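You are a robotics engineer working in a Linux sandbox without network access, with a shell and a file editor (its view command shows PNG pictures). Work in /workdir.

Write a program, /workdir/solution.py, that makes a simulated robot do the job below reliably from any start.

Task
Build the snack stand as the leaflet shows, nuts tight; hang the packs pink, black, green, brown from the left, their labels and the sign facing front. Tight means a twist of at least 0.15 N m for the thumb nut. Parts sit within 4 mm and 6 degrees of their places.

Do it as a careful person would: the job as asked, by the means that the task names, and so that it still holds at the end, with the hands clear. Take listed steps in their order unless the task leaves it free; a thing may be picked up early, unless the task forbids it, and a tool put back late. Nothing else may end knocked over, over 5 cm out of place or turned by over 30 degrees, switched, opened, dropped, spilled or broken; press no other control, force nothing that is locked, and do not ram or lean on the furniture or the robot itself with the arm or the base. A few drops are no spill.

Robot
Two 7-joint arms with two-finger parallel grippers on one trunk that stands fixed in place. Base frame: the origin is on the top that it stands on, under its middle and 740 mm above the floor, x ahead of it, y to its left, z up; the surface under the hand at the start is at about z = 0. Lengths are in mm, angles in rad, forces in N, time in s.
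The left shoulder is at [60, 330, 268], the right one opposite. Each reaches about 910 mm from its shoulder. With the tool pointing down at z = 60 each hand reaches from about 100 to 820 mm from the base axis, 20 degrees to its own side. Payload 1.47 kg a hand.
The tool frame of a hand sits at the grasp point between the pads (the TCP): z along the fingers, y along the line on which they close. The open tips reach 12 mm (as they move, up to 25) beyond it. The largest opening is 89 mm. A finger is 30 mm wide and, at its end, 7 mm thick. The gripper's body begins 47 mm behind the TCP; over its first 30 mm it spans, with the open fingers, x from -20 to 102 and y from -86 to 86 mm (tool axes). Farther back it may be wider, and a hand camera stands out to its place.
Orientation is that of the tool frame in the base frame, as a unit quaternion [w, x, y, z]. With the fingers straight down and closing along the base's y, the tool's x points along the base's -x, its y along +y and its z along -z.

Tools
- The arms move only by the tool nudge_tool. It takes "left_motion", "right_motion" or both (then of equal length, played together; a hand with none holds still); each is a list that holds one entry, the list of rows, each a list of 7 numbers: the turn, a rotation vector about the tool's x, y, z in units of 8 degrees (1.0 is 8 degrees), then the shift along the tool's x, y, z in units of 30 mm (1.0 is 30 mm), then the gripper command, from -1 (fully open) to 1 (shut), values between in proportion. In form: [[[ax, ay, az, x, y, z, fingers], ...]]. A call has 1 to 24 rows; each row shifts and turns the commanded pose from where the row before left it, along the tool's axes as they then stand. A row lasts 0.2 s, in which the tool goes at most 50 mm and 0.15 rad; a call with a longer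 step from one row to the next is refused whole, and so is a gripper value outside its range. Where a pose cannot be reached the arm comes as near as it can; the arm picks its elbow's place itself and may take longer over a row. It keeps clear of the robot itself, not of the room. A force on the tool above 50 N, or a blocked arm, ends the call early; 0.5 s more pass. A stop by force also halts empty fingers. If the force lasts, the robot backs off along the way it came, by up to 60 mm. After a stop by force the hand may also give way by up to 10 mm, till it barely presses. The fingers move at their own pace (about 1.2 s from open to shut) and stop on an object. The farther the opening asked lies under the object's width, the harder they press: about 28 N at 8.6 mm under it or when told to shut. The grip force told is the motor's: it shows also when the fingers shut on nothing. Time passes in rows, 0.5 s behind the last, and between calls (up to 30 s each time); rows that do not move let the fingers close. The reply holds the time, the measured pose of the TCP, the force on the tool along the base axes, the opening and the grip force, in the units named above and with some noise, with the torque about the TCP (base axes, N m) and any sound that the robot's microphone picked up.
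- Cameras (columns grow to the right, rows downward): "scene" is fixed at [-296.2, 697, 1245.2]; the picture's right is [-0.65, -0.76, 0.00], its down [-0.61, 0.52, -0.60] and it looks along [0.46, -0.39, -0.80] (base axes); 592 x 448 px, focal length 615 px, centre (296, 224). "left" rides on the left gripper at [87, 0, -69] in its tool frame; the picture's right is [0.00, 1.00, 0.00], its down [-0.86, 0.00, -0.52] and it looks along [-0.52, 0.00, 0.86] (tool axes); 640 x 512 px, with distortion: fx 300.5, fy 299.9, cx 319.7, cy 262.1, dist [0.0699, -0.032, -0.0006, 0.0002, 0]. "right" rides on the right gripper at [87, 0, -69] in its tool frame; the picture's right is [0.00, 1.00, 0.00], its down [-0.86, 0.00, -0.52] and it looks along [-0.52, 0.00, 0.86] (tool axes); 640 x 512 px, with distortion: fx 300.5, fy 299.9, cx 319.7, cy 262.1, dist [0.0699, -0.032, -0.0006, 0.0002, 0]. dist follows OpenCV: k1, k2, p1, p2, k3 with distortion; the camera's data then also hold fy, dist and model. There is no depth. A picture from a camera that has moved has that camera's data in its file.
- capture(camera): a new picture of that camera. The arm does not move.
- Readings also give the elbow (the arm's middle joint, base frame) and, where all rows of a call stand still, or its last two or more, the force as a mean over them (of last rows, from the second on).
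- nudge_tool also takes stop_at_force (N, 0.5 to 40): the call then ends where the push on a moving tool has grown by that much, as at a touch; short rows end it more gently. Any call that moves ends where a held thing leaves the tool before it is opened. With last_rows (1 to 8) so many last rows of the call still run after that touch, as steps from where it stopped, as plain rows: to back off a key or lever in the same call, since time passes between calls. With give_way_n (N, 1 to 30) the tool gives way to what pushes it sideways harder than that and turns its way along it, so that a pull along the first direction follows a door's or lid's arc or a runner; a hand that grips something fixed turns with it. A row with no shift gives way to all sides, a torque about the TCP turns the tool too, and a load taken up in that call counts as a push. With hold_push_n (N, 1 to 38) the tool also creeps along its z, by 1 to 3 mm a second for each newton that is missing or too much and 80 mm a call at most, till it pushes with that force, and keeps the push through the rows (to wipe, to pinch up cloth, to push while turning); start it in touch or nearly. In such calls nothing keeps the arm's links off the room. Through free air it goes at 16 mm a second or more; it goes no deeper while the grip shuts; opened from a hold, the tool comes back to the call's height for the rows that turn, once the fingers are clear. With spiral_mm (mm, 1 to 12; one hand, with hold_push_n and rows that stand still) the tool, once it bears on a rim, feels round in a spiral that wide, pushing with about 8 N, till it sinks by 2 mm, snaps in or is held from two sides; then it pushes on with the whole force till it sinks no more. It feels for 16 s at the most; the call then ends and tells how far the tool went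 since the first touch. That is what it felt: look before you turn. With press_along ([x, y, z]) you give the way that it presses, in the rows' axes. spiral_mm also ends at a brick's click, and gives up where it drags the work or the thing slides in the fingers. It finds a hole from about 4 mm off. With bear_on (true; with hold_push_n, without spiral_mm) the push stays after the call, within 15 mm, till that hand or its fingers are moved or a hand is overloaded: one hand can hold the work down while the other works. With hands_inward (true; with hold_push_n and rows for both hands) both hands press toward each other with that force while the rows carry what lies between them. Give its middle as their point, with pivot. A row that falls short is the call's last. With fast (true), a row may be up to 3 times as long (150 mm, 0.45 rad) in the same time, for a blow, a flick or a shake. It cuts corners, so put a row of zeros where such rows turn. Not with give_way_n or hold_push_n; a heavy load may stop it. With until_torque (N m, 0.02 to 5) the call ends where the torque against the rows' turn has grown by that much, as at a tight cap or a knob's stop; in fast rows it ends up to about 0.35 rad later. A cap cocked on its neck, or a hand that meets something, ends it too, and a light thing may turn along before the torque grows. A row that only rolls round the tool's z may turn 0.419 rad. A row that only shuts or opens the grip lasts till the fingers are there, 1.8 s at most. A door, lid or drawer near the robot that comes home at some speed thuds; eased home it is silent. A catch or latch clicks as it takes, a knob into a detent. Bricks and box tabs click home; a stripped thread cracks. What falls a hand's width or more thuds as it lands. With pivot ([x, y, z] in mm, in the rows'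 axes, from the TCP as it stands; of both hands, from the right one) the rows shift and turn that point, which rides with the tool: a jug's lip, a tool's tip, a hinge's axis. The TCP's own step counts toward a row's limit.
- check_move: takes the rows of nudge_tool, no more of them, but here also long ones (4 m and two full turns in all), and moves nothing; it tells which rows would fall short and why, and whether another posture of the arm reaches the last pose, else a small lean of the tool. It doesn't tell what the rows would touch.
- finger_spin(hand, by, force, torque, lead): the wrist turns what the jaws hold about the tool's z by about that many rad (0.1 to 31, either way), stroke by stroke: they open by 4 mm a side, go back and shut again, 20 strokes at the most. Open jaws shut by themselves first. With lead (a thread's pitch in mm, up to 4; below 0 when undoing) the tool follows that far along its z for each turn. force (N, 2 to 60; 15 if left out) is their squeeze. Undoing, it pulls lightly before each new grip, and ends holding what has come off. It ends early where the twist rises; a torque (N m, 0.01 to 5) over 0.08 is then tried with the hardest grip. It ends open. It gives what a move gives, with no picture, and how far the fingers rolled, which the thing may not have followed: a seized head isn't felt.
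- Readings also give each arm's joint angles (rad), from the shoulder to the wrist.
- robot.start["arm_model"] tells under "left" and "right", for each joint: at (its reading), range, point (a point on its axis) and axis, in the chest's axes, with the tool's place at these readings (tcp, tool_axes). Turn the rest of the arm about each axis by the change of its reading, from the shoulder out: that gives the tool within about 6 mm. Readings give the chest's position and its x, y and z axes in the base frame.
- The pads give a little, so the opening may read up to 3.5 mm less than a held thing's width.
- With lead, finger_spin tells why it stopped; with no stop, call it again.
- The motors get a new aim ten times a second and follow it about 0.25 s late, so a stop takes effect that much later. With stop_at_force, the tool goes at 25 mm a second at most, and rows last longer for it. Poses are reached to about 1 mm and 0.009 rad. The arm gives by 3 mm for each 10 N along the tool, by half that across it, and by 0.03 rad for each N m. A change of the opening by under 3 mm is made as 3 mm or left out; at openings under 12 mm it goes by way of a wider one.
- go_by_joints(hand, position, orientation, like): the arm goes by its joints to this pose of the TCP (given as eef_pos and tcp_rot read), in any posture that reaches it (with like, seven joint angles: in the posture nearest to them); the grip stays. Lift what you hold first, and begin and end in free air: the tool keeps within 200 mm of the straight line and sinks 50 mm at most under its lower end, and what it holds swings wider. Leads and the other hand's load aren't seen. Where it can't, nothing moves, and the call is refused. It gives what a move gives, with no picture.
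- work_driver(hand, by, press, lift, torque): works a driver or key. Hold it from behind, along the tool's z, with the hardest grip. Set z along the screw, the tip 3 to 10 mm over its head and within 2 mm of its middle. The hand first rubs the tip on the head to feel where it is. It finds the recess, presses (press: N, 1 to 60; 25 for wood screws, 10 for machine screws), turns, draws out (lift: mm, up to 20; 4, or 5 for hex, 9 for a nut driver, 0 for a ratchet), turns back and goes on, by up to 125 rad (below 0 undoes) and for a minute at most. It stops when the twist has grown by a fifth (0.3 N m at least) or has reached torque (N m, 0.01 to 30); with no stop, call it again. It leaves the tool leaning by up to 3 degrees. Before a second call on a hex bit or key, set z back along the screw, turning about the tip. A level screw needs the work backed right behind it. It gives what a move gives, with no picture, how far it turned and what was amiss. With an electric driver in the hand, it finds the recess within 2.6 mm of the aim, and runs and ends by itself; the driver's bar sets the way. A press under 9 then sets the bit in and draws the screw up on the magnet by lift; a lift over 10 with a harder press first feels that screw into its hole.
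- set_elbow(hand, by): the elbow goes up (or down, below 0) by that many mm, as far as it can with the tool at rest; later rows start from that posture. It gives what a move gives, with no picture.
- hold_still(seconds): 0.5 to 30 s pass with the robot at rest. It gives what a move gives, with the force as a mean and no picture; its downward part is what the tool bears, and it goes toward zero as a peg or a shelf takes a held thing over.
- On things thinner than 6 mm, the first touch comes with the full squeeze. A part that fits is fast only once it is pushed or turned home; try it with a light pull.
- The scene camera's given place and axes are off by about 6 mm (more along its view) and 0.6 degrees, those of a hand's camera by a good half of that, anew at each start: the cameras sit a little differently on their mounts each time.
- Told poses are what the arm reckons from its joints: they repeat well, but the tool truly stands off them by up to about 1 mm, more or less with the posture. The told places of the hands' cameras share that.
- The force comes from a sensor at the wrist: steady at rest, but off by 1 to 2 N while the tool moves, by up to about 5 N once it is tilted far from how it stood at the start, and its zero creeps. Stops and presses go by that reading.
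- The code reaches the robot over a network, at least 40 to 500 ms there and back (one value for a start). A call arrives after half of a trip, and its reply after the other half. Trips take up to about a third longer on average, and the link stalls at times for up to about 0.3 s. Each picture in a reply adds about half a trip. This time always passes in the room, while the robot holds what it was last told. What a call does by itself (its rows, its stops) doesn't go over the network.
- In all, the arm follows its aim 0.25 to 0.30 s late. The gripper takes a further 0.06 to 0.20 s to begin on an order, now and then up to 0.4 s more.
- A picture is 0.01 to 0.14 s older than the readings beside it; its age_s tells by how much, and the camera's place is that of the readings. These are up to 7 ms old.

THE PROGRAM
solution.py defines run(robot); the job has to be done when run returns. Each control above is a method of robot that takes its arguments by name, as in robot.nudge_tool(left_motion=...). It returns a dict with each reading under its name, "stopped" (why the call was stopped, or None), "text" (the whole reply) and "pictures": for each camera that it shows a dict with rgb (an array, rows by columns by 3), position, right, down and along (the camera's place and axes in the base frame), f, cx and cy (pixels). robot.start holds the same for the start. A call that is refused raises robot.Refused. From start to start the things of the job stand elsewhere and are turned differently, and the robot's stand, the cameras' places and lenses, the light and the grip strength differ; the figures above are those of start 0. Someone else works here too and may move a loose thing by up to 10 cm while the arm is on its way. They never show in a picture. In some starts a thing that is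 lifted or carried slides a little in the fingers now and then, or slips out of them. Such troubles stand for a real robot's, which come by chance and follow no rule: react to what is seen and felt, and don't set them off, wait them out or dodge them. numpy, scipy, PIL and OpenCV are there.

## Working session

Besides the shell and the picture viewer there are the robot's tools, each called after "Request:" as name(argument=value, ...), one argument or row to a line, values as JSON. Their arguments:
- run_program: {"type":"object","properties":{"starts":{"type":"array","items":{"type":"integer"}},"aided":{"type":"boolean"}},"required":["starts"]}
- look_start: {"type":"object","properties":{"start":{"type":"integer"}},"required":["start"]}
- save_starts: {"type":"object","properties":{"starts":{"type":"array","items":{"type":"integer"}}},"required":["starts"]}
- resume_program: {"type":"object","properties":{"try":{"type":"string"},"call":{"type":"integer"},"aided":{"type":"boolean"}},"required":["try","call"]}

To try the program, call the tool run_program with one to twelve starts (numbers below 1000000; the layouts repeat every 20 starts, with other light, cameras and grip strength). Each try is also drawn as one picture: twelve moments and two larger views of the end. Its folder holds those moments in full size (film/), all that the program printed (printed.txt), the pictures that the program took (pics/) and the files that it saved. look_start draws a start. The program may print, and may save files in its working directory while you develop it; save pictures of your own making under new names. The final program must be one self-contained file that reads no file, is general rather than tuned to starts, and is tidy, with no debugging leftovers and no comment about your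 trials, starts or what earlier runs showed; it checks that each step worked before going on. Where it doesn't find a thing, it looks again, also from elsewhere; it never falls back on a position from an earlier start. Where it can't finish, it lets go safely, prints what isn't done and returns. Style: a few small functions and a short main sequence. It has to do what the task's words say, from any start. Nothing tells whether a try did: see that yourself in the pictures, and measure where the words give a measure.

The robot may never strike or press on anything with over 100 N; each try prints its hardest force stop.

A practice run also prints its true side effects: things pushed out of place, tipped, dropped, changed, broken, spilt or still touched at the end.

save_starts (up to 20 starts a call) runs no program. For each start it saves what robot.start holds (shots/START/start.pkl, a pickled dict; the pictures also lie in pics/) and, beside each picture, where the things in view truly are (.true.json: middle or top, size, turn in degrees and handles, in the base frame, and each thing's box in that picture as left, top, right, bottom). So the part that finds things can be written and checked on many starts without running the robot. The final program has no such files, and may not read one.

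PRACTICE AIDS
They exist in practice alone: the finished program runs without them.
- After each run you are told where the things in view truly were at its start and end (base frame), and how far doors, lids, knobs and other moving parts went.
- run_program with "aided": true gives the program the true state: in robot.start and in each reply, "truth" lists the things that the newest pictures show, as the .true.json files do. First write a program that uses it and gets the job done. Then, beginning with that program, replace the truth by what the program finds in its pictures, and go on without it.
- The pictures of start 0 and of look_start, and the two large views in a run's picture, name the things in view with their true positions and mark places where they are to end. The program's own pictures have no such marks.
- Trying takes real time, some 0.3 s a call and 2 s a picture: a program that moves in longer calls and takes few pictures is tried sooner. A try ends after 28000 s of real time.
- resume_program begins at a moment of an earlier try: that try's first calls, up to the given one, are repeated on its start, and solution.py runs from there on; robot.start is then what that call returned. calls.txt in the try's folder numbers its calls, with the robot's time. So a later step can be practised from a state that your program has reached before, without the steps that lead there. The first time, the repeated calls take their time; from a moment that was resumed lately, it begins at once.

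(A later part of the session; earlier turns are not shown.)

```bash
cd /workdir && cat src/a_geom.py src/b_cam.py src/c_world.py
```

```text
import itertools

import cv2
import numpy as np
from scipy import ndimage
from scipy.optimize import least_squares
from scipy.spatial import ConvexHull
from scipy.spatial.distance import cdist
from scipy.spatial.transform import Rotation

X, Y, Z = np.eye(3)


# ---------------------------------------------------------------- poses (4 x 4, mm)

def frame(rot=np.eye(3), at=(0, 0, 0)):
    pose = np.eye(4)
    pose[:3, :3], pose[:3, 3] = rot, at
    return pose


def shift(x=0.0, y=0.0, z=0.0):
    return frame(at=(x, y, z))


def turn(axis, degrees):
    return frame(Rotation.from_rotvec(np.radians(degrees) * np.asarray(axis, float)).as_matrix())


def twist(six):
    """The pose for a shift (mm) and a rotation vector (degrees)."""
    return frame(Rotation.from_rotvec(np.radians(six[3:6])).as_matrix(), six[:3])


def untwist(pose):
    return np.r_[pose[:3, 3], np.degrees(Rotation.from_matrix(pose[:3, :3]).as_rotvec())]


def inv(pose):
    return frame(pose[:3, :3].T, -pose[:3, :3].T @ pose[:3, 3])


def apply(pose, points):
    return np.asarray(points, float) @ pose[:3, :3].T + pose[:3, 3]


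def flat(at, yaw=0.0):
    return frame(at=at) @ turn(Z, yaw)


def yaw_of(pose):
    return np.degrees(np.arctan2(pose[1, 0], pose[0, 0]))


def unit(vector):
    return vector / np.maximum(np.linalg.norm(vector, axis=-1, keepdims=True), 1e-9)


def norm(vector):
    return np.linalg.norm(vector, axis=-1)


def wrap(degrees):
    return (degrees + 180) % 360 - 180


DOWN = turn(Y, 180)


def pointing(at, yaw=0.0, pitch=0.0, roll=0.0):
    """A tool pose. At 0, 0, 0 it points down, with its camera on the robot's side."""
    return flat(at, yaw) @ DOWN @ turn(Y, pitch) @ turn(X, roll)


# ---------------------------------------------------------------- pictures

MOUNT = frame(Rotation.from_euler("ZXY", [90, -31.12, 0], degrees=True).as_matrix(), (86.7, 0, -69.2))


def tip_reach(opening):
    """How far the fingertips lie beyond the TCP."""
    return np.sqrt(55 ** 2 - (opening / 2 - 8.9) ** 2) - 30


class Picture:
    """A picture of a hand camera, with the lens and the place of the hand."""

    def __init__(self, data, tcp, opening, mount, screens=()):
        self.rgb = np.ascontiguousarray(data["rgb"], np.uint8)
        left, _, right = np.linalg.svd(np.c_[data["right"], data["down"], data["along"]])
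        self.tool = frame(left @ right @ MOUNT[:3, :3].T, tcp)
        self.pose = self.tool @ mount
        self.opening = opening
        self.focal = np.array([data["f"], data.get("fy", data["f"])])
        self.centre = np.array([data["cx"], data["cy"]])
        self.dist = np.array(data.get("dist", np.zeros(5)), float)
        some = self.rgb.reshape(-1, 3)[::7].astype(np.float32)
        grey = some[(np.ptp(some, axis=1) < 0.3 * some.max(1)) & (np.abs(some.max(1) - 142) < 73)]
        self.even = self.rgb / (np.median(grey, 0) if len(grey) > 500 else np.float32(135))
        self.masks, self.screens = {}, [(None, self.tool, finger_solids(opening)), *screens]

    def distort(self, plane):
        k1, k2, p1, p2, k3 = self.dist
        x, y = plane[..., 0], plane[..., 1]
        r2 = np.minimum(x * x + y * y, 2.2)
        gain = 1 + r2 * (k1 + r2 * (k2 + r2 * k3))
        return np.stack([x * gain + 2 * p1 * x * y + p2 * (r2 + 2 * x * x),
                         y * gain + p1 * (r2 + 2 * y * y) + 2 * p2 * x * y], -1)

    def pixels(self, points):
        local = (np.asarray(points, float) - self.pose[:3, 3]) @ self.pose[:3, :3]
        return self.distort(local[..., :2] / np.maximum(local[..., 2:], 1.0)) * self.focal + self.centre

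    def local_rays(self, pixels):
        seen = (np.asarray(pixels, float) - self.centre) / self.focal
        plane = seen.copy()
        for _ in range(6):
            plane += seen - self.distort(plane)
        return unit(np.concatenate([plane, np.ones_like(plane[..., :1])], -1))

    def rays(self, pixels):
        return self.local_rays(pixels) @ self.pose[:3, :3].T

    def at_height(self, pixels, z):
        rays = self.rays(pixels)
        return self.pose[:3, 3] + rays * (z - self.pose[2, 3]) / np.minimum(rays[..., 2:], -1e-3)


def sample(image, pixels):
    """The image's values (last axis: its channels) between its pixels."""
    spots = np.asarray(pixels, np.float32).reshape(len(pixels), -1, 2)
    values = cv2.remap(image, spots, None, cv2.INTER_LINEAR, borderMode=cv2.BORDER_REPLICATE)
    return values.reshape(*np.shape(pixels)[:-1], -1)


def find_edges(image, pixels, normals, reach, tint=None):
    """Where the tint (or any colour) changes most steeply along each normal: the offsets (px) and the steps' heights."""
    offsets = np.arange(-reach - 1.5, reach + 1.51, 0.5)
    along = normals[:, ::-1] * [-1, 1]
    profile = sum(sample(image, (pixels + side * along)[:, None] + offsets[:, None] * normals[:, None])
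                  for side in (-1, 0, 1)) / 3
    slope = (profile[:, :-4] + profile[:, 1:-3] - profile[:, 3:-1] - profile[:, 4:]) / 1.3
    slope = 2.5 * norm(slope) if tint is None else slope @ np.asarray(tint, float)
    offsets, rows = offsets[2:-2], np.arange(len(pixels))
    best = (np.tanh(slope) * np.exp(-0.5 * (offsets / reach) ** 2)).argmax(1)
    for _ in range(3):
        best = np.clip(best, 1, len(offsets) - 2)
        before, peak, after = (slope[rows, best + step] for step in (-1, 0, 1))
        found = offsets[best] + 0.5 * np.clip(0.5 * (before - after) / np.minimum(before - 2 * peak + after, -1e-6), -1, 1)
        best = best + np.argmax([before, peak, after], 0) - 1
    return found, peak


# ---------------------------------------------------------------- calibration of a hand camera

FINGER_EDGES = (  # from, to (x, y from the pad, z from the tip), outward, number of points
    ((15.5, 3, -1.9), (15.4, 6, -1.8), Z, 4),
    ((16.4, 6.3, -1.9), (16.6, 6.4, -17.8), Y, 10),
    ((8.5, 13.3, -18.2), (8.4, 13.55, -38.5), Y, 12),
    ((11.3, 0.73, -0.8), (-11.7, 0.63, -1.2), -Y, 10),
    ((-13.9, 0.64, -4), (-14.3, 0.6, -34.1), -Y, 12),
)


def finger_outline(picture):
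    """Points on the fingers' outline (base frame) with their normals in the picture."""
    points, normals = [], []
    for start, end, outward, count in FINGER_EDGES:
        for mirror in ((1, 1, 1), (1, -1, 1)):
            line = (np.linspace(start, end, count) + (0, picture.opening / 2, tip_reach(picture.opening))) * mirror
            pixels = picture.pixels(apply(picture.tool, line))
            normal = unit(pixels[-1] - pixels[0])[::-1] * [-1, 1]
            away = picture.pixels(apply(picture.tool, line[0] + outward * mirror)) - pixels[0]
            points.append(apply(picture.tool, line))
            normals.append(np.tile(normal * np.sign(normal @ away), (count, 1)))
    return np.vstack(points), np.vstack(normals)


def shared_spots(pictures):
    """Rays (camera axes) to spots that two of the pictures share: first, second, ray, ray."""
    sift, found, pairs = cv2.SIFT_create(2000, contrastThreshold=0.02, enable_precise_upscale=True), [], []
    for picture in pictures:
        spots, codes = sift.detectAndCompute(cv2.cvtColor(picture.rgb, cv2.COLOR_RGB2GRAY), None)
        found.append((picture.local_rays([spot.pt for spot in spots]), codes))
    for i, j in itertools.combinations(range(len(pictures)), 2):
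        one, two = pictures[i].pose, pictures[j].pose
        for best, second in cv2.BFMatcher().knnMatch(found[i][1], found[j][1], 2):
            if best.distance < 0.7 * second.distance:
                a, b = found[i][0][best.queryIdx], found[j][0][best.trainIdx]
                system, gap = np.c_[one[:3, :3] @ a, -two[:3, :3] @ b], two[:3, 3] - one[:3, 3]
                depths = np.linalg.lstsq(system, gap, rcond=None)[0]
                if norm(system @ depths - gap) < 14 and 150 < depths.min() and depths.max() < 800:
                    pairs.append(np.r_[i, j, a, b])
    return np.reshape(pairs, (-1, 8))


def calibrate(finger_pictures, scene_pictures):
    """The camera's place on the hand, from the fingers' outline and from spots seen out of several poses."""
    spots = shared_spots(scene_pictures)
    first, second = spots[:, 0].astype(int), spots[:, 1].astype(int)
    tools = np.array([picture.tool for picture in scene_pictures])

    def mount_all(error):
        for picture in finger_pictures + scene_pictures:
            picture.pose = picture.tool @ MOUNT @ twist(error)

    def contrast(error):
        mount_all(error)
        total = 0.0
        for picture, (points, normals) in zip(finger_pictures, outlines):
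            outer, inner = (sample(picture.even, picture.pixels(points) + side * normals).mean(1) for side in (2, -2))
            total += np.clip(outer - inner, -0.3, 0.3).sum()
        return total

    def misfit(error):
        mount_all(error)
        edges = [(((picture.pixels(points) - target) * normals).sum(1) + error[6]) * weight
                 for picture, (points, normals), (target, weight) in zip(finger_pictures, outlines, targets)]
        poses = tools @ MOUNT @ twist(error)
        a = np.einsum("nij,nj->ni", poses[first, :3, :3], spots[:, 2:5])
        b = np.einsum("nij,nj->ni", poses[second, :3, :3], spots[:, 5:8])
        gap = unit(poses[first, :3, 3] - poses[second, :3, 3])
        skew = (np.cross(a, b) * gap).sum(1) / np.hypot(norm(np.cross(a, gap)), norm(np.cross(b, gap)))
        return np.concatenate(edges + [300 * skew, error / [20, 20, 20, 2, 2, 2, 3]])

    outlines = [finger_outline(picture) for picture in finger_pictures]
    steps = np.arange(-9, 9.1, 1.5)
    error = max((np.r_[x, y, 2 * z, 0, 0, 0, 0] for x in steps for y in steps for z in steps[3:-3]), key=contrast)
    for reach in (5, 3, 2):
        mount_all(error)
        targets = []
        for picture, (points, normals) in zip(finger_pictures, outlines):
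            offsets, step = find_edges(picture.even, picture.pixels(points), normals, reach, (-1.5, -1.5, -1.5))
            targets.append((picture.pixels(points) + offsets[:, None] * normals, np.clip(step, 0, 1)))
        error = least_squares(misfit, error, loss="cauchy", f_scale=reach / 4).x
    mount_all(error)
    return MOUNT @ twist(error)


# ---------------------------------------------------------------- solids and clearance

class Solid:
    """A convex body: its corners, the planes of its faces and its edges."""

    def __init__(self, corners):
        self.corners = np.array(corners, float)
        hull = ConvexHull(self.corners)
        planes, face = np.unique(hull.equations.round(4), axis=0, return_inverse=True)
        pairs = [(i, j) for i, others in enumerate(hull.neighbors) for j in others if face[i] < face[j]]
        self.normals, self.offsets = planes[:, :3], planes[:, 3]
        self.edges = self.corners[[np.intersect1d(*hull.simplices[[i, j]]) for i, j in pairs]]
        self.edge_faces, self.middle = face[np.array(pairs)], self.corners.mean(0)
        self.radius = norm(self.corners - self.middle).max()

    def entry(self, eye, points):
        """How far along the way from the eye to each point the ray enters the body (1: at the point; inf: never)."""
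        height, rate = self.normals @ eye + self.offsets, (points - eye) @ self.normals.T
        crossing = -height / np.where(np.abs(rate) < 1e-9, 1e-9, rate)
        enter, leave = np.where(rate < 0, crossing, 0).max(1), np.where(rate >= 0, crossing, np.inf).min(1)
        return np.where(enter < leave, enter, np.inf)

    def outline(self, eye, spacing):
        """Points about so far apart on the body's outline as the eye sees it, and the outward direction at each."""
        front = (self.normals @ eye + self.offsets > 0)[self.edge_faces]
        edges = self.edges[front[:, 0] != front[:, 1]]
        way = edges[:, 1] - edges[:, 0]
        ends = np.r_[0, np.cumsum(norm(np.cross(way, unit(edges.mean(1) - eye))))]
        count = max(10, int(ends[-1] / spacing))
        index, part = np.divmod(np.interp((np.arange(count) + 0.5) * ends[-1] / count, ends, np.arange(len(ends))), 1)
        index = index.astype(int)
        points = edges[index, 0] + way[index] * part[:, None]
        outward = unit(np.cross(way[index], points - eye))
        return points, outward * np.sign(((points - self.middle) * outward).sum(1, keepdims=True))


def box(x0, x1, y0, y1, z0, z1):
    return Solid(list(itertools.product((x0, x1), (y0, y1), (z0, z1))))


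def rod(start, end, radius, sides=20):
    axis = unit(np.subtract(end, start))
    across = unit(np.cross(axis, X if abs(axis[0]) < 0.7 else Y))
    angles = np.linspace(0, 2 * np.pi, sides, endpoint=False)[:, None]
    ring = radius * (np.cos(angles) * across + np.sin(angles) * np.cross(axis, across))
    return Solid(np.vstack([ring + start, ring + end]))


def disc(x, y, z, radius):
    return rod((x, y, z - 0.1), (x, y, z), radius)


def joined(*solids):
    return Solid(np.vstack([solid.corners for solid in solids]))


def mirrored(*solids, flip=(1, -1, 1)):
    return [*solids] + [Solid(solid.corners * flip) for solid in solids]


def finger_solids(opening):
    """The fingers, their links and the gripper's body, in the tool frame."""
    gap, tip = opening / 2, tip_reach(opening)
    root = box(-15, 15, gap + 3, gap + 20, tip - 52, tip - 39)
    return [box(-38, 38, -60, 60, -150, -66)] + mirrored(
        box(-16, 16, gap, gap + 7, tip - 39, tip), box(-11, 11, gap + 7, gap + 13.5, tip - 50, tip - 13),
        joined(root, box(-15, 15, gap + 12, gap + 34, tip - 69, tip - 55)), joined(root, box(-15, 15, 12, 44, -90, -70)))


def hand_balls(opening):
    """The gripper and its camera as balls (x, y, z, radius) in the tool frame."""
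    gap, tip = opening / 2, tip_reach(opening)
    swing = np.arcsin((gap - 8.9) / 55)
    side = [(x, gap + y, tip - z, 1.0) for x in (-15, -7.5, 0, 7.5, 15) for y in (1, 6) for z in (1, 7, 14, 24, 37)]
    side += [(x, gap + 9.5, tip - z, 4.0) for x in (-7, 7) for z in (16, 26, 36)]
    side += [(x, gap + y, tip - z, 9.0) for x in (-8, 8) for y, z in ((12, 46), (19, 54), (26, 62))]
    side += [(0, 35 + length * np.sin(swing + lead), length * np.cos(swing + lead) - 92, 7.0)
             for length, lead in ((51, 0.2), (51, 0.42), (39, 0.42))]
    side += [(x, y, -59, 13.0) for x in (-9, 21) for y in (14, 40)]
    side += [(5, 25, -85, 30.0), (2, 18, -120, 38.0), (93, 4, -80, 21.0), (-44, 10, -92, 17.0), (-44, 10, -110, 17.0)]
    middle = [(0, 0, -150, 46.0), (68, 0, -100, 12.0), (50, 0, -115, 12.0)]
    return np.array(side + [(x, -y, z, r) for x, y, z, r in side] + middle)


def placed(pose, balls):
    return np.c_[apply(pose, balls[:, :3]), balls[:, 3]]


def solids_of(shape):
    return [solid for _, solids in shape for solid in solids]


class Thing:
    """Something in the room: its shape (paints with their solids) and where it rests, or else how hands hold it."""

    def __init__(self, name, shape, pose=None):
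        self.name, self.shape, self.rest, self.grips, self.fitted = name, shape, pose, {}, False
        self.solids = solids_of(shape)
        self.bounds = np.array([(solid.corners.min(0), solid.corners.max(0)) for solid in self.solids])

    @property
    def pose(self):
        return next((arm.aim @ grip for arm, grip in self.grips.items()), self.rest)

    def balls(self):
        """Points (radius 0) spread through its solids' boxes."""
        return np.array([point for low, high in self.bounds for point in itertools.product(
            *(np.linspace(a, b, int((b - a) / 14) + 2) for a, b in zip(low, high)), [0.0])])

    def distance(self, points, reach=110.0):
        """How far the points lie from its solids' boxes, up to the reach."""
        local = (self.pose[:3, :3].T @ (points.reshape(-1, 3) - self.pose[:3, 3]).T).astype(np.float32)
        low, high = self.bounds.astype(np.float32).transpose(1, 2, 0)[..., None]
        near = ((local > low.min(1) - reach) & (local < high.max(1) + reach)).all(0)
        local, gaps = np.compress(near, local, 1)[:, None], np.full(len(near), reach)
        outside = np.maximum(low - local, local - high)
        gaps[near] = (np.sqrt((np.maximum(outside, 0) ** 2).sum(0)) + np.minimum(outside.max(0), 0)).min(0)
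        return gaps.reshape(points.shape[:-1])


def clearance(room, balls, ignore=()):
    """The gap between each ball and the nearest of the things that rest in the room."""
    return np.min([thing.distance(balls[..., :3]) for thing in room
                   if thing.rest is not None and not thing.grips and thing not in ignore], 0) - balls[..., 3]


# ---------------------------------------------------------------- arm kinematics

def stages(start, end, step, angle=7.0):
    """How many steps of at most so many mm and degrees lead from start to end."""
    change = untwist(inv(start) @ end)
    return int(max(1, np.ceil(norm(change[:3]) / step), np.ceil(norm(change[3:]) / angle)))


def between(start, end, count):
    """So many poses along the straight way from start (left out) to end."""
    spin, way = untwist(inv(start) @ end)[3:], end[:3, 3] - start[:3, 3]
    return [frame(at=way * k / count) @ start @ twist(np.r_[0, 0, 0, spin * k / count]) for k in range(1, count + 1)]


class Chain:
    """The joints of one arm. All methods work on many postures at once."""

    def __init__(self, model, chest):
        self.zero, self.limits = np.array(model["at"]), np.array(model["range"])
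        self.limits[3] += (0.8, -0.06)  # a stretched or a fully folded elbow would swing out sideways
        self.points, self.axes = apply(chest, model["point"]), unit(np.array(model["axis"]) @ chest[:3, :3].T)
        left, _, right = np.linalg.svd(np.array(model["tool_axes"]).T)
        self.tool = chest @ frame(left @ right, model["tcp"])

    def forward(self, joints):
        """The tool's poses and the joints' points and axes."""
        rot, at, points, axes = np.tile(np.eye(3), (len(joints), 1, 1)), np.zeros((len(joints), 3)), [], []
        for point, axis, angles in zip(self.points, self.axes, (joints - self.zero).T[..., None, None]):
            points.append(rot @ point + at)
            axes.append(rot @ axis)
            cross = np.cross(np.eye(3), axis)
            rot = rot @ (np.eye(3) + np.sin(angles) * cross + (1 - np.cos(angles)) * (cross @ cross))
            at = points[-1] - rot @ point
        poses = np.tile(np.eye(4), (len(joints), 1, 1))
        poses[:, :3, :3], poses[:, :3, 3] = rot, at
        return poses @ self.tool, np.stack(points, 1), np.stack(axes, 1)

    def solve(self, pose, joints, steps=8, weights=np.ones(7)):
        """The postures nearest to these that reach the pose, and which of them got there."""
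        joints = np.array(joints, float)
        for _ in range(steps):
            tools, points, axes = self.forward(joints)
            error = np.c_[(pose[:3, 3] - tools[:, :3, 3]) / 300,
                          Rotation.from_matrix(pose[:3, :3] @ tools[:, :3, :3].transpose(0, 2, 1)).as_rotvec()]
            if np.abs(error).max() < 2e-3:
                break
            slope = np.concatenate([np.cross(axes, tools[:, None, :3, 3] - points) / 300, axes], 2) * weights[:, None]
            change = (slope @ np.linalg.solve(slope.transpose(0, 2, 1) @ slope + 1e-3 * np.eye(6), error[..., None]))
            joints += change[..., 0] * weights / np.maximum(1, np.abs(change).max(1) / 0.5)
        return joints, np.abs(error).max(1) < 4e-3

    def slack(self, joints):
        return np.minimum(joints - self.limits[:, 0], self.limits[:, 1] - joints).min(-1)

    def postures(self, pose):
        """Different postures for one pose, within the joints' ranges."""
        way = pose[:3, 3] - 150 * pose[:3, 2] - self.points[0]
        heading = np.arctan2(way[1], way[0]) * np.sign(self.axes[0, 2])
        seeds = [(heading + swing, -0.3, -swing, 2.1, wrist, 1.3, 0)
                 for swing in (0, -0.25, 0.25, -0.5, 0.5, -0.8, 0.8, -1.1, 1.1) for wrist in (0, -1.2, 1.2)]
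        joints, reached = self.solve(pose, seeds, 30, np.array([0.15, 1, 1, 1, 1, 1, 1]))
        joints[:, ::2] = np.radians(wrap(np.degrees(joints[:, ::2])))
        joints = joints[reached & (self.slack(joints) > 0.03) & (np.abs(joints[:, 4]) < 2.2) & (joints[:, 5] > 0)]
        return joints[np.unique(np.round(joints / 0.15), axis=0, return_index=True)[1]]

    def balls(self, joints, hand):
        """Balls for the upper arm (first four), the forearm and wrist (next seven) and the hand."""
        tools, points, axes = self.forward(joints)
        shoulder, top, elbow, wrist, flange = (points[:, k] for k in (1, 2, 3, 4, 6))
        root = wrist + axes[:, 4] * ((elbow - wrist) * axes[:, 4]).sum(1, keepdims=True)
        links = [(shoulder + (top - shoulder) * part, 58) for part in (0.35, 0.65, 0.9)] + [(elbow, 68)]
        links += [(root + (wrist - root) * part, radius) for part, radius in ((0.15, 52), (0.35, 48), (0.55, 46), (0.78, 50))]
        links += [(wrist, 58), (flange + 80 * -tools[:, :3, 2], 50), (flange + 30 * -tools[:, :3, 2], 44)]
        arm = np.stack([np.c_[centre, np.full(len(joints), radius)] for centre, radius in links], 1)
        centres = np.einsum("nij,kj->nki", tools[:, :3, :3], hand[:, :3]) + tools[:, None, :3, 3]
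        return np.concatenate([arm, np.dstack([centres, np.tile(hand[:, 3], (len(joints), 1))])], 1)
```

```bash
cd /workdir && cat src/d_arm.py
```

```text
# ---------------------------------------------------------------- moving the arms

class Failed(Exception):
    """A step did not work out."""


class Arm:
    """One arm with its gripper and its camera."""

    def __init__(self, robot, side, reading, room):
        self.robot, self.side, self.reading, self.room = robot, side, reading, room
        self.chain = Chain(reading["arm_model"][side], frame(np.array(reading["chest axes"]).T, reading["chest position"]))
        self.aim, self.asked = self.pose, self.width
        self.mount, self.other, self.narrowest = MOUNT, None, -np.inf

    @property
    def pose(self):
        w, x, y, z = self.reading[self.side + "_tcp_rot"]
        return frame(Rotation.from_quat([x, y, z, w]).as_matrix(), self.reading[self.side + "_eef_pos"])

    @property
    def here(self):
        """The pose as measured in place and as asked in turn: the wrist's small error of turn outlasts straight moves."""
        return frame(self.aim[:3, :3], self.pose[:3, 3])

    @property
    def joints(self):
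        return np.array(self.reading[self.side + "_joint angles"])

    @property
    def width(self):
        return self.reading[self.side + "_grip_width"]

    @property
    def force(self):
        return np.array(self.reading[self.side + "_ft_force"])

    @property
    def torque(self):
        return np.array(self.reading[self.side + "_wrist_torque"])

    def call(self, control, **arguments):
        """Runs a control of the robot and tells why it stopped, if it did."""
        self.reading.update(getattr(self.robot, control)(**arguments))
        return self.reading["stopped"]

    def feel(self):
        """Notices when the hand has lost what it held."""
        if self.width < self.narrowest:
            self.narrowest = -np.inf
            for thing in (thing for thing in self.room if self in thing.grips):
                thing.rest = thing.pose
                del thing.grips[self]
            raise Failed(f"it slipped from the {self.side} hand")

    def capture(self):
        screens = [(thing, thing.pose, thing.solids) for thing in self.room if thing.pose is not None and thing.shape[0][0]]
        screens.append((None, self.other.pose, finger_solids(self.other.width)))
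        data = self.robot.capture(camera=self.side)["pictures"][self.side]
        return Picture(data, self.pose[:3, 3], self.width, self.mount, screens)

    def move(self, pose, step=30.0, **options):
        return move({self: pose}, step, **options)

    def grip(self, opening):
        play({self: [(self.aim, opening)]})

    def balls(self):
        """The hand and what it holds, in the tool frame."""
        return np.vstack([placed(thing.grips[self], thing.balls()) for thing in self.room if self in thing.grips]
                         + [hand_balls(self.width)])

    def gaps(self, joints):
        """The clearance of each posture to the room, the other arm and the arm's own column."""
        balls = self.chain.balls(joints, self.balls())
        other = self.other.chain.balls(self.other.joints[None], self.other.balls())[0]
        other = other[(other[:, 3] > 5) | (np.arange(len(other)) % 5 == 0)]
        own, far = (np.array([(*arm.chain.points[0][:2], z, radius) for z in range(0, 271, 30)])
                    for arm, radius in ((self, 77), (self.other, 62)))
        gaps = clearance(self.room, balls).min(1)
        for mine, theirs in ((balls, np.vstack([other, far]) + (0, 0, 0, 15)), (balls[:, 8:], own)):
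            apart = cdist(mine[..., :3].reshape(-1, 3), theirs[:, :3]) - theirs[:, 3]
            gaps = np.minimum(gaps, (apart.min(1).reshape(len(joints), -1) - mine[..., 3]).min(1))
        return gaps

    def choices(self, pose, then=(), least_slack=0.04):
        """Postures for the pose, best first, from which the straight moves to the next poses work too."""
        start = joints = self.chain.postures(pose)
        if not len(start):
            return start
        good, slack = self.gaps(start) > 3, self.chain.slack(start)
        for before, after in zip((pose, *then), then):
            for point in between(before, after, stages(before, after, 30.0)):
                joints, reached = self.chain.solve(point, joints)
                slack, good = np.minimum(slack, self.chain.slack(joints)), good & reached
            good &= clearance(self.room, self.chain.balls(joints, np.zeros((0, 4)))).min(1) > 3
        cost = (np.abs(start[:, 2]) + 0.3 * np.abs(start[:, 4]) + 0.25 * np.abs(start - self.joints).sum(1)
                + 8 * np.maximum(0, 0.3 - slack))
        order = np.argsort(cost)
        return start[order[(good & (slack > least_slack))[order]]]

    def is_clear(self, start, end, margin, upright):
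        """Whether the straight way in joint space is free, and keeps the tool's lean where that is asked."""
        way = np.linspace(start, end, int(np.abs(end - start).max() / 0.05) + 3)
        tools = self.chain.forward(way)[0]
        leans = np.degrees(np.arccos(np.clip(-tools[:, 2, 2], -1, 1)))
        if upright and leans.max() > leans[[0, -1]].max() + 20:
            return False
        from_ends = np.minimum(norm(tools[:, :3, 3] - tools[0, :3, 3]), norm(tools[:, :3, 3] - tools[-1, :3, 3]))
        needed = np.minimum(margin, self.gaps(way[[0, -1]]).min() - 1.5 + 0.15 * from_ends)
        return all((self.gaps(way[k::4]) >= needed[k::4]).all() for k in (2, 0, 1, 3) if k < len(way))

    def raised(self, joints):
        """Some free postures like this one with the hand higher."""
        pose, found = self.chain.forward(joints[None])[0][0], []
        for height in range(60, 301, 60):
            (joints,), (reached,) = self.chain.solve(shift(z=height) @ pose, [joints])
            if not reached or self.chain.slack(joints) < 0.02:
                break
            found += [joints] if self.gaps(joints[None])[0] > 5 else []
        return found

    def route(self, goal, margin, upright):
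        """Postures that lead to the goal through free air, or None. Ways are grown from both ends till two of them meet."""
        def clear(start, end):
            return self.is_clear(start, end, margin, upright)

        outward = [[self.joints]] + [[self.joints, up] for up in self.raised(self.joints) if clear(self.joints, up)]
        inward = [[goal]] + [[up, goal] for up in self.raised(goal) if clear(up, goal)]
        for i, j in sorted(np.ndindex(len(outward), len(inward)), key=sum):
            if clear(outward[i][-1], inward[j][0]):
                return outward[i][1:] + inward[j]
        dice = np.random.default_rng(0)
        for spread in np.linspace(0.2, 1, 200):
            first, last = (ways[dice.integers(len(ways))] for ways in (outward, inward))
            via = first[-1] + dice.uniform() * (last[0] - first[-1])
            pose = frame(at=dice.normal(0, 110 * spread, 3)) @ self.chain.forward(via[None])[0][0]
            (via,), (reached,) = self.chain.solve(pose, [via + dice.normal(0, 0.4 * spread, 7)])
            if reached and self.chain.slack(via) > 0.1 and self.gaps(via[None])[0] > margin:
                there, onward = clear(first[-1], via), clear(via, last[0])
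                if there and onward:
                    return first[1:] + [via] + last
                outward += [first + [via]] * there
                inward += [[via] + last] * onward
        return None

    def swing(self, goal, pose=None):
        """Goes to a posture by the joints, in legs short enough for the robot to accept them."""
        start = self.joints
        tools, span = self.chain.forward(np.linspace(start, goal, 9))[0], np.abs(goal - start).max()
        bulge = tools[:, :3, 3] - np.linspace(tools[0, :3, 3], tools[-1, :3, 3], 9)
        if pose is None and span < 0.03:
            return
        if norm(bulge).max() < 130 and tools[:, 2, 3].min() > tools[[0, -1], 2, 3].min() - 30:
            end = tools[-1] if pose is None else pose
            x, y, z, w = map(float, Rotation.from_matrix(end[:3, :3]).as_quat())
            try:
                stopped = self.call("go_by_joints", hand=self.side, position=end[:3, 3].tolist(),
                                    orientation=[w, x, y, z], like=goal.tolist())
            except self.robot.Refused:
                if span < 0.25:
                    raise
            else:
                self.aim = self.pose if stopped else end
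                if stopped:
                    raise Failed(stopped)
                return self.feel()
        self.swing((start + goal) / 2)
        self.swing(goal, pose)

    def travel(self, pose, then=(), upright=False):
        """Goes to the pose through free air, in a posture that suits the moves after it. Tells whether it could."""
        for goal in self.choices(pose, then)[:5]:
            legs = self.route(goal, 15.0, upright)
            if legs:
                try:
                    for leg in legs[:-1]:
                        self.swing(leg)
                    self.swing(goal, pose)
                    return True
                except self.robot.Refused:
                    continue
        return False


def nearest_on(way, pose):
    """The pose on a way of straight pieces that is nearest to this one."""
    found = []
    for start, end in zip(way, way[1:]):
        piece, got = (np.r_[other[:3, 3] - start[:3, 3], untwist(inv(start) @ other)[3:]] for other in (end, pose))
        piece *= np.clip(piece @ got / max(piece @ piece, 1e-6), 0 if found else -20, 1)
        found.append((norm(got - piece), frame(at=piece[:3]) @ start @ twist(np.r_[0, 0, 0, piece[3:]])))
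    return min(found, key=lambda entry: entry[0])[1]


def play(motions, **options):
    """Plays each arm's (pose, opening) steps as rows, together. Tells why they stopped, where the options ask for a stop."""
    leader = next(iter(motions))
    for first in range(0, len(motions[leader]), 24):
        ways, rows = {}, {}
        for arm, steps in motions.items():
            poses, openings = zip(*steps[first:first + 24])
            ways[arm], arm.asked = (arm.aim, *poses), openings[-1]
            changes = np.array([untwist(inv(before) @ after) for before, after in zip(ways[arm], poses)])
            rows[arm.side + "_motion"] = [np.c_[changes[:, 3:] / 8, changes[:, :3] / 30, 1 - np.array(openings) / 44.5].tolist()]
        stopped = leader.call("nudge_tool", **rows, **options)
        for arm, way in ways.items():
            arm.aim = nearest_on(way, arm.pose) if stopped else way[-1]
            off = untwist(inv(arm.aim) @ arm.pose)
            if norm(off[:3]) > 2.5 + 0.5 * norm(arm.force) or norm(off[3:]) > 1.5 + 3 * norm(arm.torque):
                note("re-based", off)
                arm.aim = arm.pose
        for arm in ways:
            arm.feel()
        if stopped and not options:
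            raise Failed(stopped)
        if stopped:
            return stopped
    return None


def move(goals, step=30.0, **options):
    """Moves hands straight to their goals, together."""
    count = max(stages(arm.aim, goal, step) for arm, goal in goals.items())
    return play({arm: [(pose, arm.asked) for pose in between(arm.aim, goal, count)] for arm, goal in goals.items()}, **options)


def viewing(target, distance, yaw, lean=0.0, above=15.0):
    """The tool pose whose camera sees the target clear of the fingers, along a ray that leans so far from the plumb."""
    pose = pointing((0, 0, 0), yaw, 31.1 - above - lean)
    ray = flat((0, 0, 0), yaw)[:3, :3] @ (np.sin(np.radians(lean)), 0, -np.cos(np.radians(lean)))
    return frame(pose[:3, :3], np.asarray(target) - distance * ray - apply(pose, MOUNT[:3, 3]))
```

```bash
cd /workdir && cat src/e_fit.py src/f_parts.py src/g_find.py
```

```text
# ---------------------------------------------------------------- finding things in pictures

PAINTS = {  # the tint that falls at its outline; its ranges of red / green, blue / green and brightness (the table: 1)
    "red": ((2, -4, 2), (2.3, 30), (0.5, 2.2), (0.15, 1.2)),
    "pink": ((2.5, -5, 2.5), (1.9, 3.3), (1.05, 1.6), (0.35, 1.1)),
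    "green": ((-2, 4, -3), (0.2, 0.7), (0.1, 0.6), (0.25, 1.0)),
    "brown": ((0, -1.5, -2.5), (1.35, 1.85), (0.45, 0.75), (0.25, 0.56)),
    "black": ((-1.5, -1.5, -1.5), (0.85, 1.3), (0.72, 1.2), (0.0, 0.33)),
    "dark": ((-1.5, -1.5, -1.5), (0.85, 1.25), (0.75, 1.2), (0.0, 0.6)),
    "teak": ((4, -1, -3), (1.33, 1.7), (0.52, 0.82), (0.5, 1.2)),
    "pine": ((3, 0, -3), (1.12, 1.32), (0.55, 0.85), (0.6, 1.8)),
    "orange": ((3, -1, -4), (1.45, 2.0), (0.1, 0.52), (0.45, 1.4)),
    "white": ((0, 0, 3), (0.9, 1.1), (0.88, 1.1), (1.28, 3.0)),
    "light": ((1, 1, 1),),
    "any": (None,),
}


def mask_of(picture, paint):
    """Two layers: the pixels of that paint, and those that the fingers and the fitted parts leave free."""
    if paint not in picture.masks:
        smooth = cv2.GaussianBlur(picture.even, (0, 0), 0.8) + 0.01
        values = (smooth[..., 0] / smooth[..., 1], smooth[..., 2] / smooth[..., 1], smooth.mean(2))
        mask = np.all([(low < value) & (value < high) for value, (low, high) in zip(values, PAINTS[paint][1:])], 0)
        free = cv2.copyMakeBorder(np.ones(np.subtract(mask.shape, 2), np.uint8), 1, 1, 1, 1, cv2.BORDER_CONSTANT)
        covers = [apply(picture.tool, solid.corners) for solid in finger_solids(picture.opening)[1:]]
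        covers += [apply(pose, solid.corners) for thing, pose, solids in picture.screens if thing and thing.fitted
                   for solid in solids if apply(inv(picture.pose) @ pose, solid.corners)[:, 2].min() > 50]
        for corners in covers:
            hull = cv2.convexHull(picture.pixels(corners).round().astype(np.int32))
            cv2.fillConvexPoly(free, hull, 0)
            cv2.polylines(free, [hull], True, 0, 5)
        picture.masks[paint] = np.dstack([mask * free, free]).astype(np.float32)
    return picture.masks[paint]


TABLE = np.dstack(np.meshgrid(np.arange(60.0, 680, 2), np.arange(-700.0, 700, 2), indexing="ij"))


def blobs(pictures, paint, heights, lengths, share=0.52):
    """Poses on the table, y along the length, where that share of the pictures has a patch of the paint at such a height.

    Small things may touch each other, so their overlong patches give several poses."""
    plan, small = np.zeros(TABLE.shape[:2], np.uint8), lengths[0] < 40
    for height in heights:
        points = np.dstack([TABLE, np.full(TABLE.shape[:2], height)])
        votes = sum((sample(mask_of(picture, paint), picture.pixels(points)) for picture in pictures), 0 * TABLE)
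        plan |= votes[..., 0] > np.maximum(share * votes[..., 1], 0.8)
    plan, found = cv2.morphologyEx(plan, cv2.MORPH_CLOSE, np.ones((3, 3) if small else (9, 9))), []
    for contour in cv2.findContours(plan, cv2.RETR_EXTERNAL, cv2.CHAIN_APPROX_NONE)[0]:
        (x, y), size, angle = cv2.minAreaRect(TABLE[contour[:, 0, 1], contour[:, 0, 0]].astype(np.float32))
        if lengths[0] < max(size) < lengths[1] * (2.5 if small else 1):
            middle, more = flat((x, y, 0), (angle + 90 * (size[0] > size[1]) + 90) % 180 - 90), int(max(size) / lengths[1])
            found += [middle @ shift(y=k * (max(size) / 2 - 12) / max(more, 1)) for k in range(-more, more + 1)]
    return found


def visible_outline(thing, pose, picture, spacing):
    """For each paint of the thing, the points of its outline (own frame) that show, and their normals in the picture."""
    eye = apply(inv(pose), picture.pose[:3, 3])
    spacing *= max(min(norm(solid.corners - eye).min() for solid in thing.solids), 80) / picture.focal[0]
    for paint, solids in (entry for entry in thing.shape if entry[0]):
        points, outward = (np.vstack(column) for column in zip(*(solid.outline(eye, spacing) for solid in solids)))
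        beside, far = points + outward * norm(points - eye)[:, None] / picture.focal[0], norm(points - eye)
        world, pixels = apply(pose, beside), picture.pixels(apply(pose, points))
        rays = unit(world - picture.pose[:3, 3])
        shows = (rays @ picture.pose[:3, 2] > 0.58) & (np.abs(pixels - (320, 256)) < (312, 248)).all(1)
        for solid in thing.solids:
            shows &= solid.entry(eye, beside) > (1e6 if solid in solids else 1 - 2.5 / far)
        for owner, place, screens in picture.screens if shows.any() else ():
            back = inv(place)
            start = apply(back, picture.pose[:3, 3])
            for solid in () if owner and owner.name == thing.name else screens:
                way = place[:3, :3] @ (solid.middle - start)
                if (rays @ way).max() ** 2 > way @ way - solid.radius ** 2:
                    shows &= solid.entry(start, apply(back, world)) > 1 - 2 / far
        if shows.any():
            yield paint, points[shows], unit(picture.pixels(world[shows]) - pixels[shows])


def fit(thing, prior, pictures, slack, about=np.eye(4), reaches=(6, 4, 2.5, 2), spacing=3.0):
    """The pose near the prior whose outline matches the pictures, and the share of the outline that is then found.

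    slack tells how far the prior may be off (mm, degrees), along and about the axes of a frame on the thing."""
    def changed(six):
        return prior @ about @ twist(six) @ inv(about)

    change, score = np.zeros(7), 0.0
    firmness = np.diag(1 / np.r_[slack, 0.3] ** 2)
    for reach in reaches:
        pose, slopes, gaps, weights = changed(change), [], [], []
        nearby = [changed(change + 0.05 * step) for step in np.eye(7)[:6]]
        for picture in pictures:
            for paint, points, normals in visible_outline(thing, pose, picture, spacing):
                pixels = picture.pixels(apply(pose, points))
                offsets, steps = find_edges(picture.even, pixels, normals, reach, PAINTS[paint][0])
                moved = picture.pixels([apply(other, points) for other in nearby])
                slopes.append(np.c_[((moved - pixels) * normals).sum(2).T / 0.05, np.ones(len(points))])
                gaps.append(offsets + slopes[-1][:, :6] @ change[:6])
                weights.append(np.clip((steps - 0.15) / 0.6, 0, 1))
        if sum(map(len, gaps)) < 8:
            return prior, 0.0
        slopes, gaps, weights = np.vstack(slopes), np.concatenate(gaps), np.concatenate(weights)
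        for scale in np.array([1, 0.6, 0.4, 0.3, 0.3]) * reach:
            trust = weights / (1 + ((gaps - slopes @ change) / scale) ** 2) ** 2
            change = np.linalg.solve((slopes.T * trust) @ slopes + firmness, slopes.T @ (trust * gaps))
        score = (weights * np.exp(-0.5 * (gaps - slopes @ change) ** 2)).sum() / (len(gaps) + 8)
    return changed(change), score


def best_fit(thing, guesses, pictures, slack, about=np.eye(4)):
    """The best of the fits that begin at the guesses."""
    rough = sorted((fit(thing, guess, pictures, slack, about, (10, 6, 3), 6.0) for guess in guesses), key=lambda found: -found[1])
    return max([fit(thing, pose, pictures, slack, about) for pose, _ in rough[:4]] + [(np.eye(4), 0.0)],
               key=lambda found: found[1])


# ---------------------------------------------------------------- the parts (x to the back, y to the left, z up)

SOCKETS = [shift(22.5, y, 36) for y in (190, -190)]
HOLES = [shift(0, y, 0) for y in (190, -190)]
NOTCHES = [shift(0, y, 2.7) for y in (129, 43, -43, -129)]
SLOT = shift(20.55, 0, 4)
POST_STANDS = [shift(0, y, 4) for y in (32, -32)]

SOCKET = [("any", [disc(0, 0, 0, 13)]), ("dark", [disc(0, 0, 0.1, 8.1)])]
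BASE = [("teak", [box(-55, 55, -215, 215, 0, 22)]), ("dark", mirrored(disc(22.5, 190, 36, 8.1)))]
BOARD = [("pine", [box(-246, 21, -65, 65, 0, 4), box(-21, 21, -65, 65, 4, 30), box(-67, -61, -60, 60, 4, 30),
                   box(-142, -136, -60, 60, 4, 30)])]
POST = [("any", [rod((0, 0, 0), (0, 0, 172), 8), joined(rod((0, 0, 172), (0, 0, 190.5), 3), disc(0, 0, 193, 2.1))]),
        ("any", [disc(0, 0, 172.1, 8)])]
RAIL = [("white", [box(-2.9, 2.9, -170, 170, 0, 22), box(-2.9, 2.9, -34, 34, 0, 28)] + mirrored(
    box(-2.9, 2.9, 52, 120, 0, 28), box(-2.9, 2.9, 138, 170, 0, 28), box(-13.8, 13.8, 170, 205.8, 0, 8),
    box(15.4, 25.7, 148, 166, 0, 30), box(2.9, 15.4, 148, 166, 0, 4))), ("dark", mirrored(disc(0, 190, 8.1, 3.4)))]
SIGN = [("orange", [box(-2, 2, -161, 161, 0, 90)])]
NUT = [("dark", [rod((0, 0, 0), (0, 0, 12), 12.8)]), ("black", [disc(0, 0, 12.1, 3)])]
CHEEK = joined(box(3.7, 7.3, -8.3, 8.3, 3, 19.3), box(5.6, 7.3, -8.3, 8.3, 0, 19.3))
PRONG = [rod((-7.3, 0, 7.9), (-41, 0, 7.9), 1.4, 10), rod((-41, 0, 7.9), (-50, 0, 14.2), 1.4, 10)]
HOOK = [("red", [box(-7.3, 7.3, -8.3, 8.3, 19.3, 30.6)] + mirrored(CHEEK, flip=(-1, 1, 1))), ("any", PRONG)]
LEAFLET = [("white", [box(0, 3, -210, 210, 0, 297)])]
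WALLS = [(None, [box(-200, 900, -900, 900, -100, 0), box(680, 900, -900, 900, 0, 1200), box(430, 900, -900, 900, 730, 1200),
                 box(-65, 60, -55, 55, 0, 130), box(-60, 40, -35, 35, 0, 800), box(-80, 160, -70, 70, 760, 1100)])]


def pack_shape(paint):
    """A pack, from the middle of the hole in its header."""
    return [(paint, [box(-1.5, 1.5, -37.7, 37.7, -21, 11.5)]), ("any", [rod((-0.1, 0, 0), (0.1, 0, 0), 6.7)]),
            (None, [joined(box(-1, 1, -37, 37, -133, -23), box(-17, 17, -30, 30, -125, -60))])]


# ---------------------------------------------------------------- finding the parts

LEVEL = (15, 15, 0.03, 0.01, 0.01, 5)
AROUND = (-90, 90, 0, 180, -135, 135, -45, 45)
BOTH_WAYS = (np.eye(4), turn(Z, 180))
HOOK_LIES = [turn(Z, yaw) @ shift(z=height) @ lie @ shift(z=-15.3) for yaw in range(0, 360, 30) for lie, height in (
    (np.eye(4), 15.3), (turn(X, 90), 8.3), (turn(X, -90), 8.3), (turn(Y, 90), 7.3), (turn(X, 180), 15.3))]
OVERVIEWS = {"left": (((320, 170), 20), ((330, 280), 130), ((330, 290), -90)),
             "right": (((330, -60), 0), ((330, -280), -90), ((350, -220), 180))}


class Part(Thing):
    """A thing to look for: at which heights and how long its paint shows, and the ways in which it may lie there."""

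    def __init__(self, name, shape, heights=(), lengths=(0, 0), ways=(), slack=LEVEL, grasps=()):
        super().__init__(name, shape)
        self.heights, self.lengths, self.ways, self.slack = heights, lengths, ways, slack
        self.grasps, self.origin, self.goal, self.misses, self.score = grasps, None, None, [], 0.0
        corners = np.vstack([solid.corners for solid in shape[0][1]])
        self.core = (corners.min(0) + corners.max(0)) / 2

    @property
    def middle(self):
        return apply(self.pose, self.core)

    def spots(self, pictures, share=0.52):
        return blobs(pictures, self.shape[0][0], self.heights, self.lengths, share)

    def spot(self, pictures):
        """Takes its pose from the pictures, if they show it, and tells whether they do."""
        for share in (0.52, 0.3):
            guesses = [spot @ way for spot in self.spots(pictures, share) for way in self.ways]
            pose, score = best_fit(self, guesses, pictures, self.slack)
            note(self.name, "spot", len(guesses), pose, score)
            if score > 0.55:
                self.rest = pose
                return True
        return False

    def check(self, pictures, slack, about=np.eye(4)):
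        """Refines its pose from the pictures, which have to show it where it was."""
        pose, score = fit(self, self.rest, pictures, slack, about, (10, 6, 4, 2.5, 2))
        note(self.name, "check", pose, score, untwist(inv(self.rest) @ pose))
        if score < 0.42:
            raise Failed(f"the {self.name} is not where it was")
        self.rest = pose


def look(arm, target, distance=230.0, lean=25.0, yaws=AROUND, count=2):
    """Pictures of the target from different sides; from farther off and lower down where the arm can't get so near."""
    taken = {}
    for (farther, lower_down), yaw in itertools.product(((0, 0), (60, 15)), yaws):
        if len(taken) < count and all(abs(wrap(yaw - other)) > 80 for other in taken) \
                and arm.travel(viewing(target, distance + farther, yaw, lean + lower_down)):
            taken[yaw] = arm.capture()
    return list(taken.values())


def park(*arms):
    """Takes arms out of the way. One that is hemmed in waits for the other."""
    def parked(arm):
        side = np.sign(arm.chain.points[0][1])
        pose = pointing((160, 330 * side, 600), -120 * side)
        return norm((arm.aim - pose)[:3, 3]) < 10 or arm.travel(pose)

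    for arm in arms:
        if not (parked(arm) or arm.other.asked > 0 and parked(arm.other) and parked(arm)):
            raise Failed(f"the {arm.side} arm finds no free way back")


def overview(arm, turned=0.0):
    """Pictures of the arm's half of the table. The first ones also tell how the camera sits on the hand."""
    arm.grip(89)
    pictures = [picture for (x, y), yaw in OVERVIEWS[arm.side] for picture in look(
        arm, (x, y, 0), 470, 0, yaw + turned + np.array([0, 30, -30, 60, -60]), 1)]
    if arm.mount is MOUNT and len(pictures) > 1:
        arm.grip(14)
        arm.mount = calibrate([pictures[-1], arm.capture()], pictures)
        arm.grip(89)
    park(arm)
    return pictures
```

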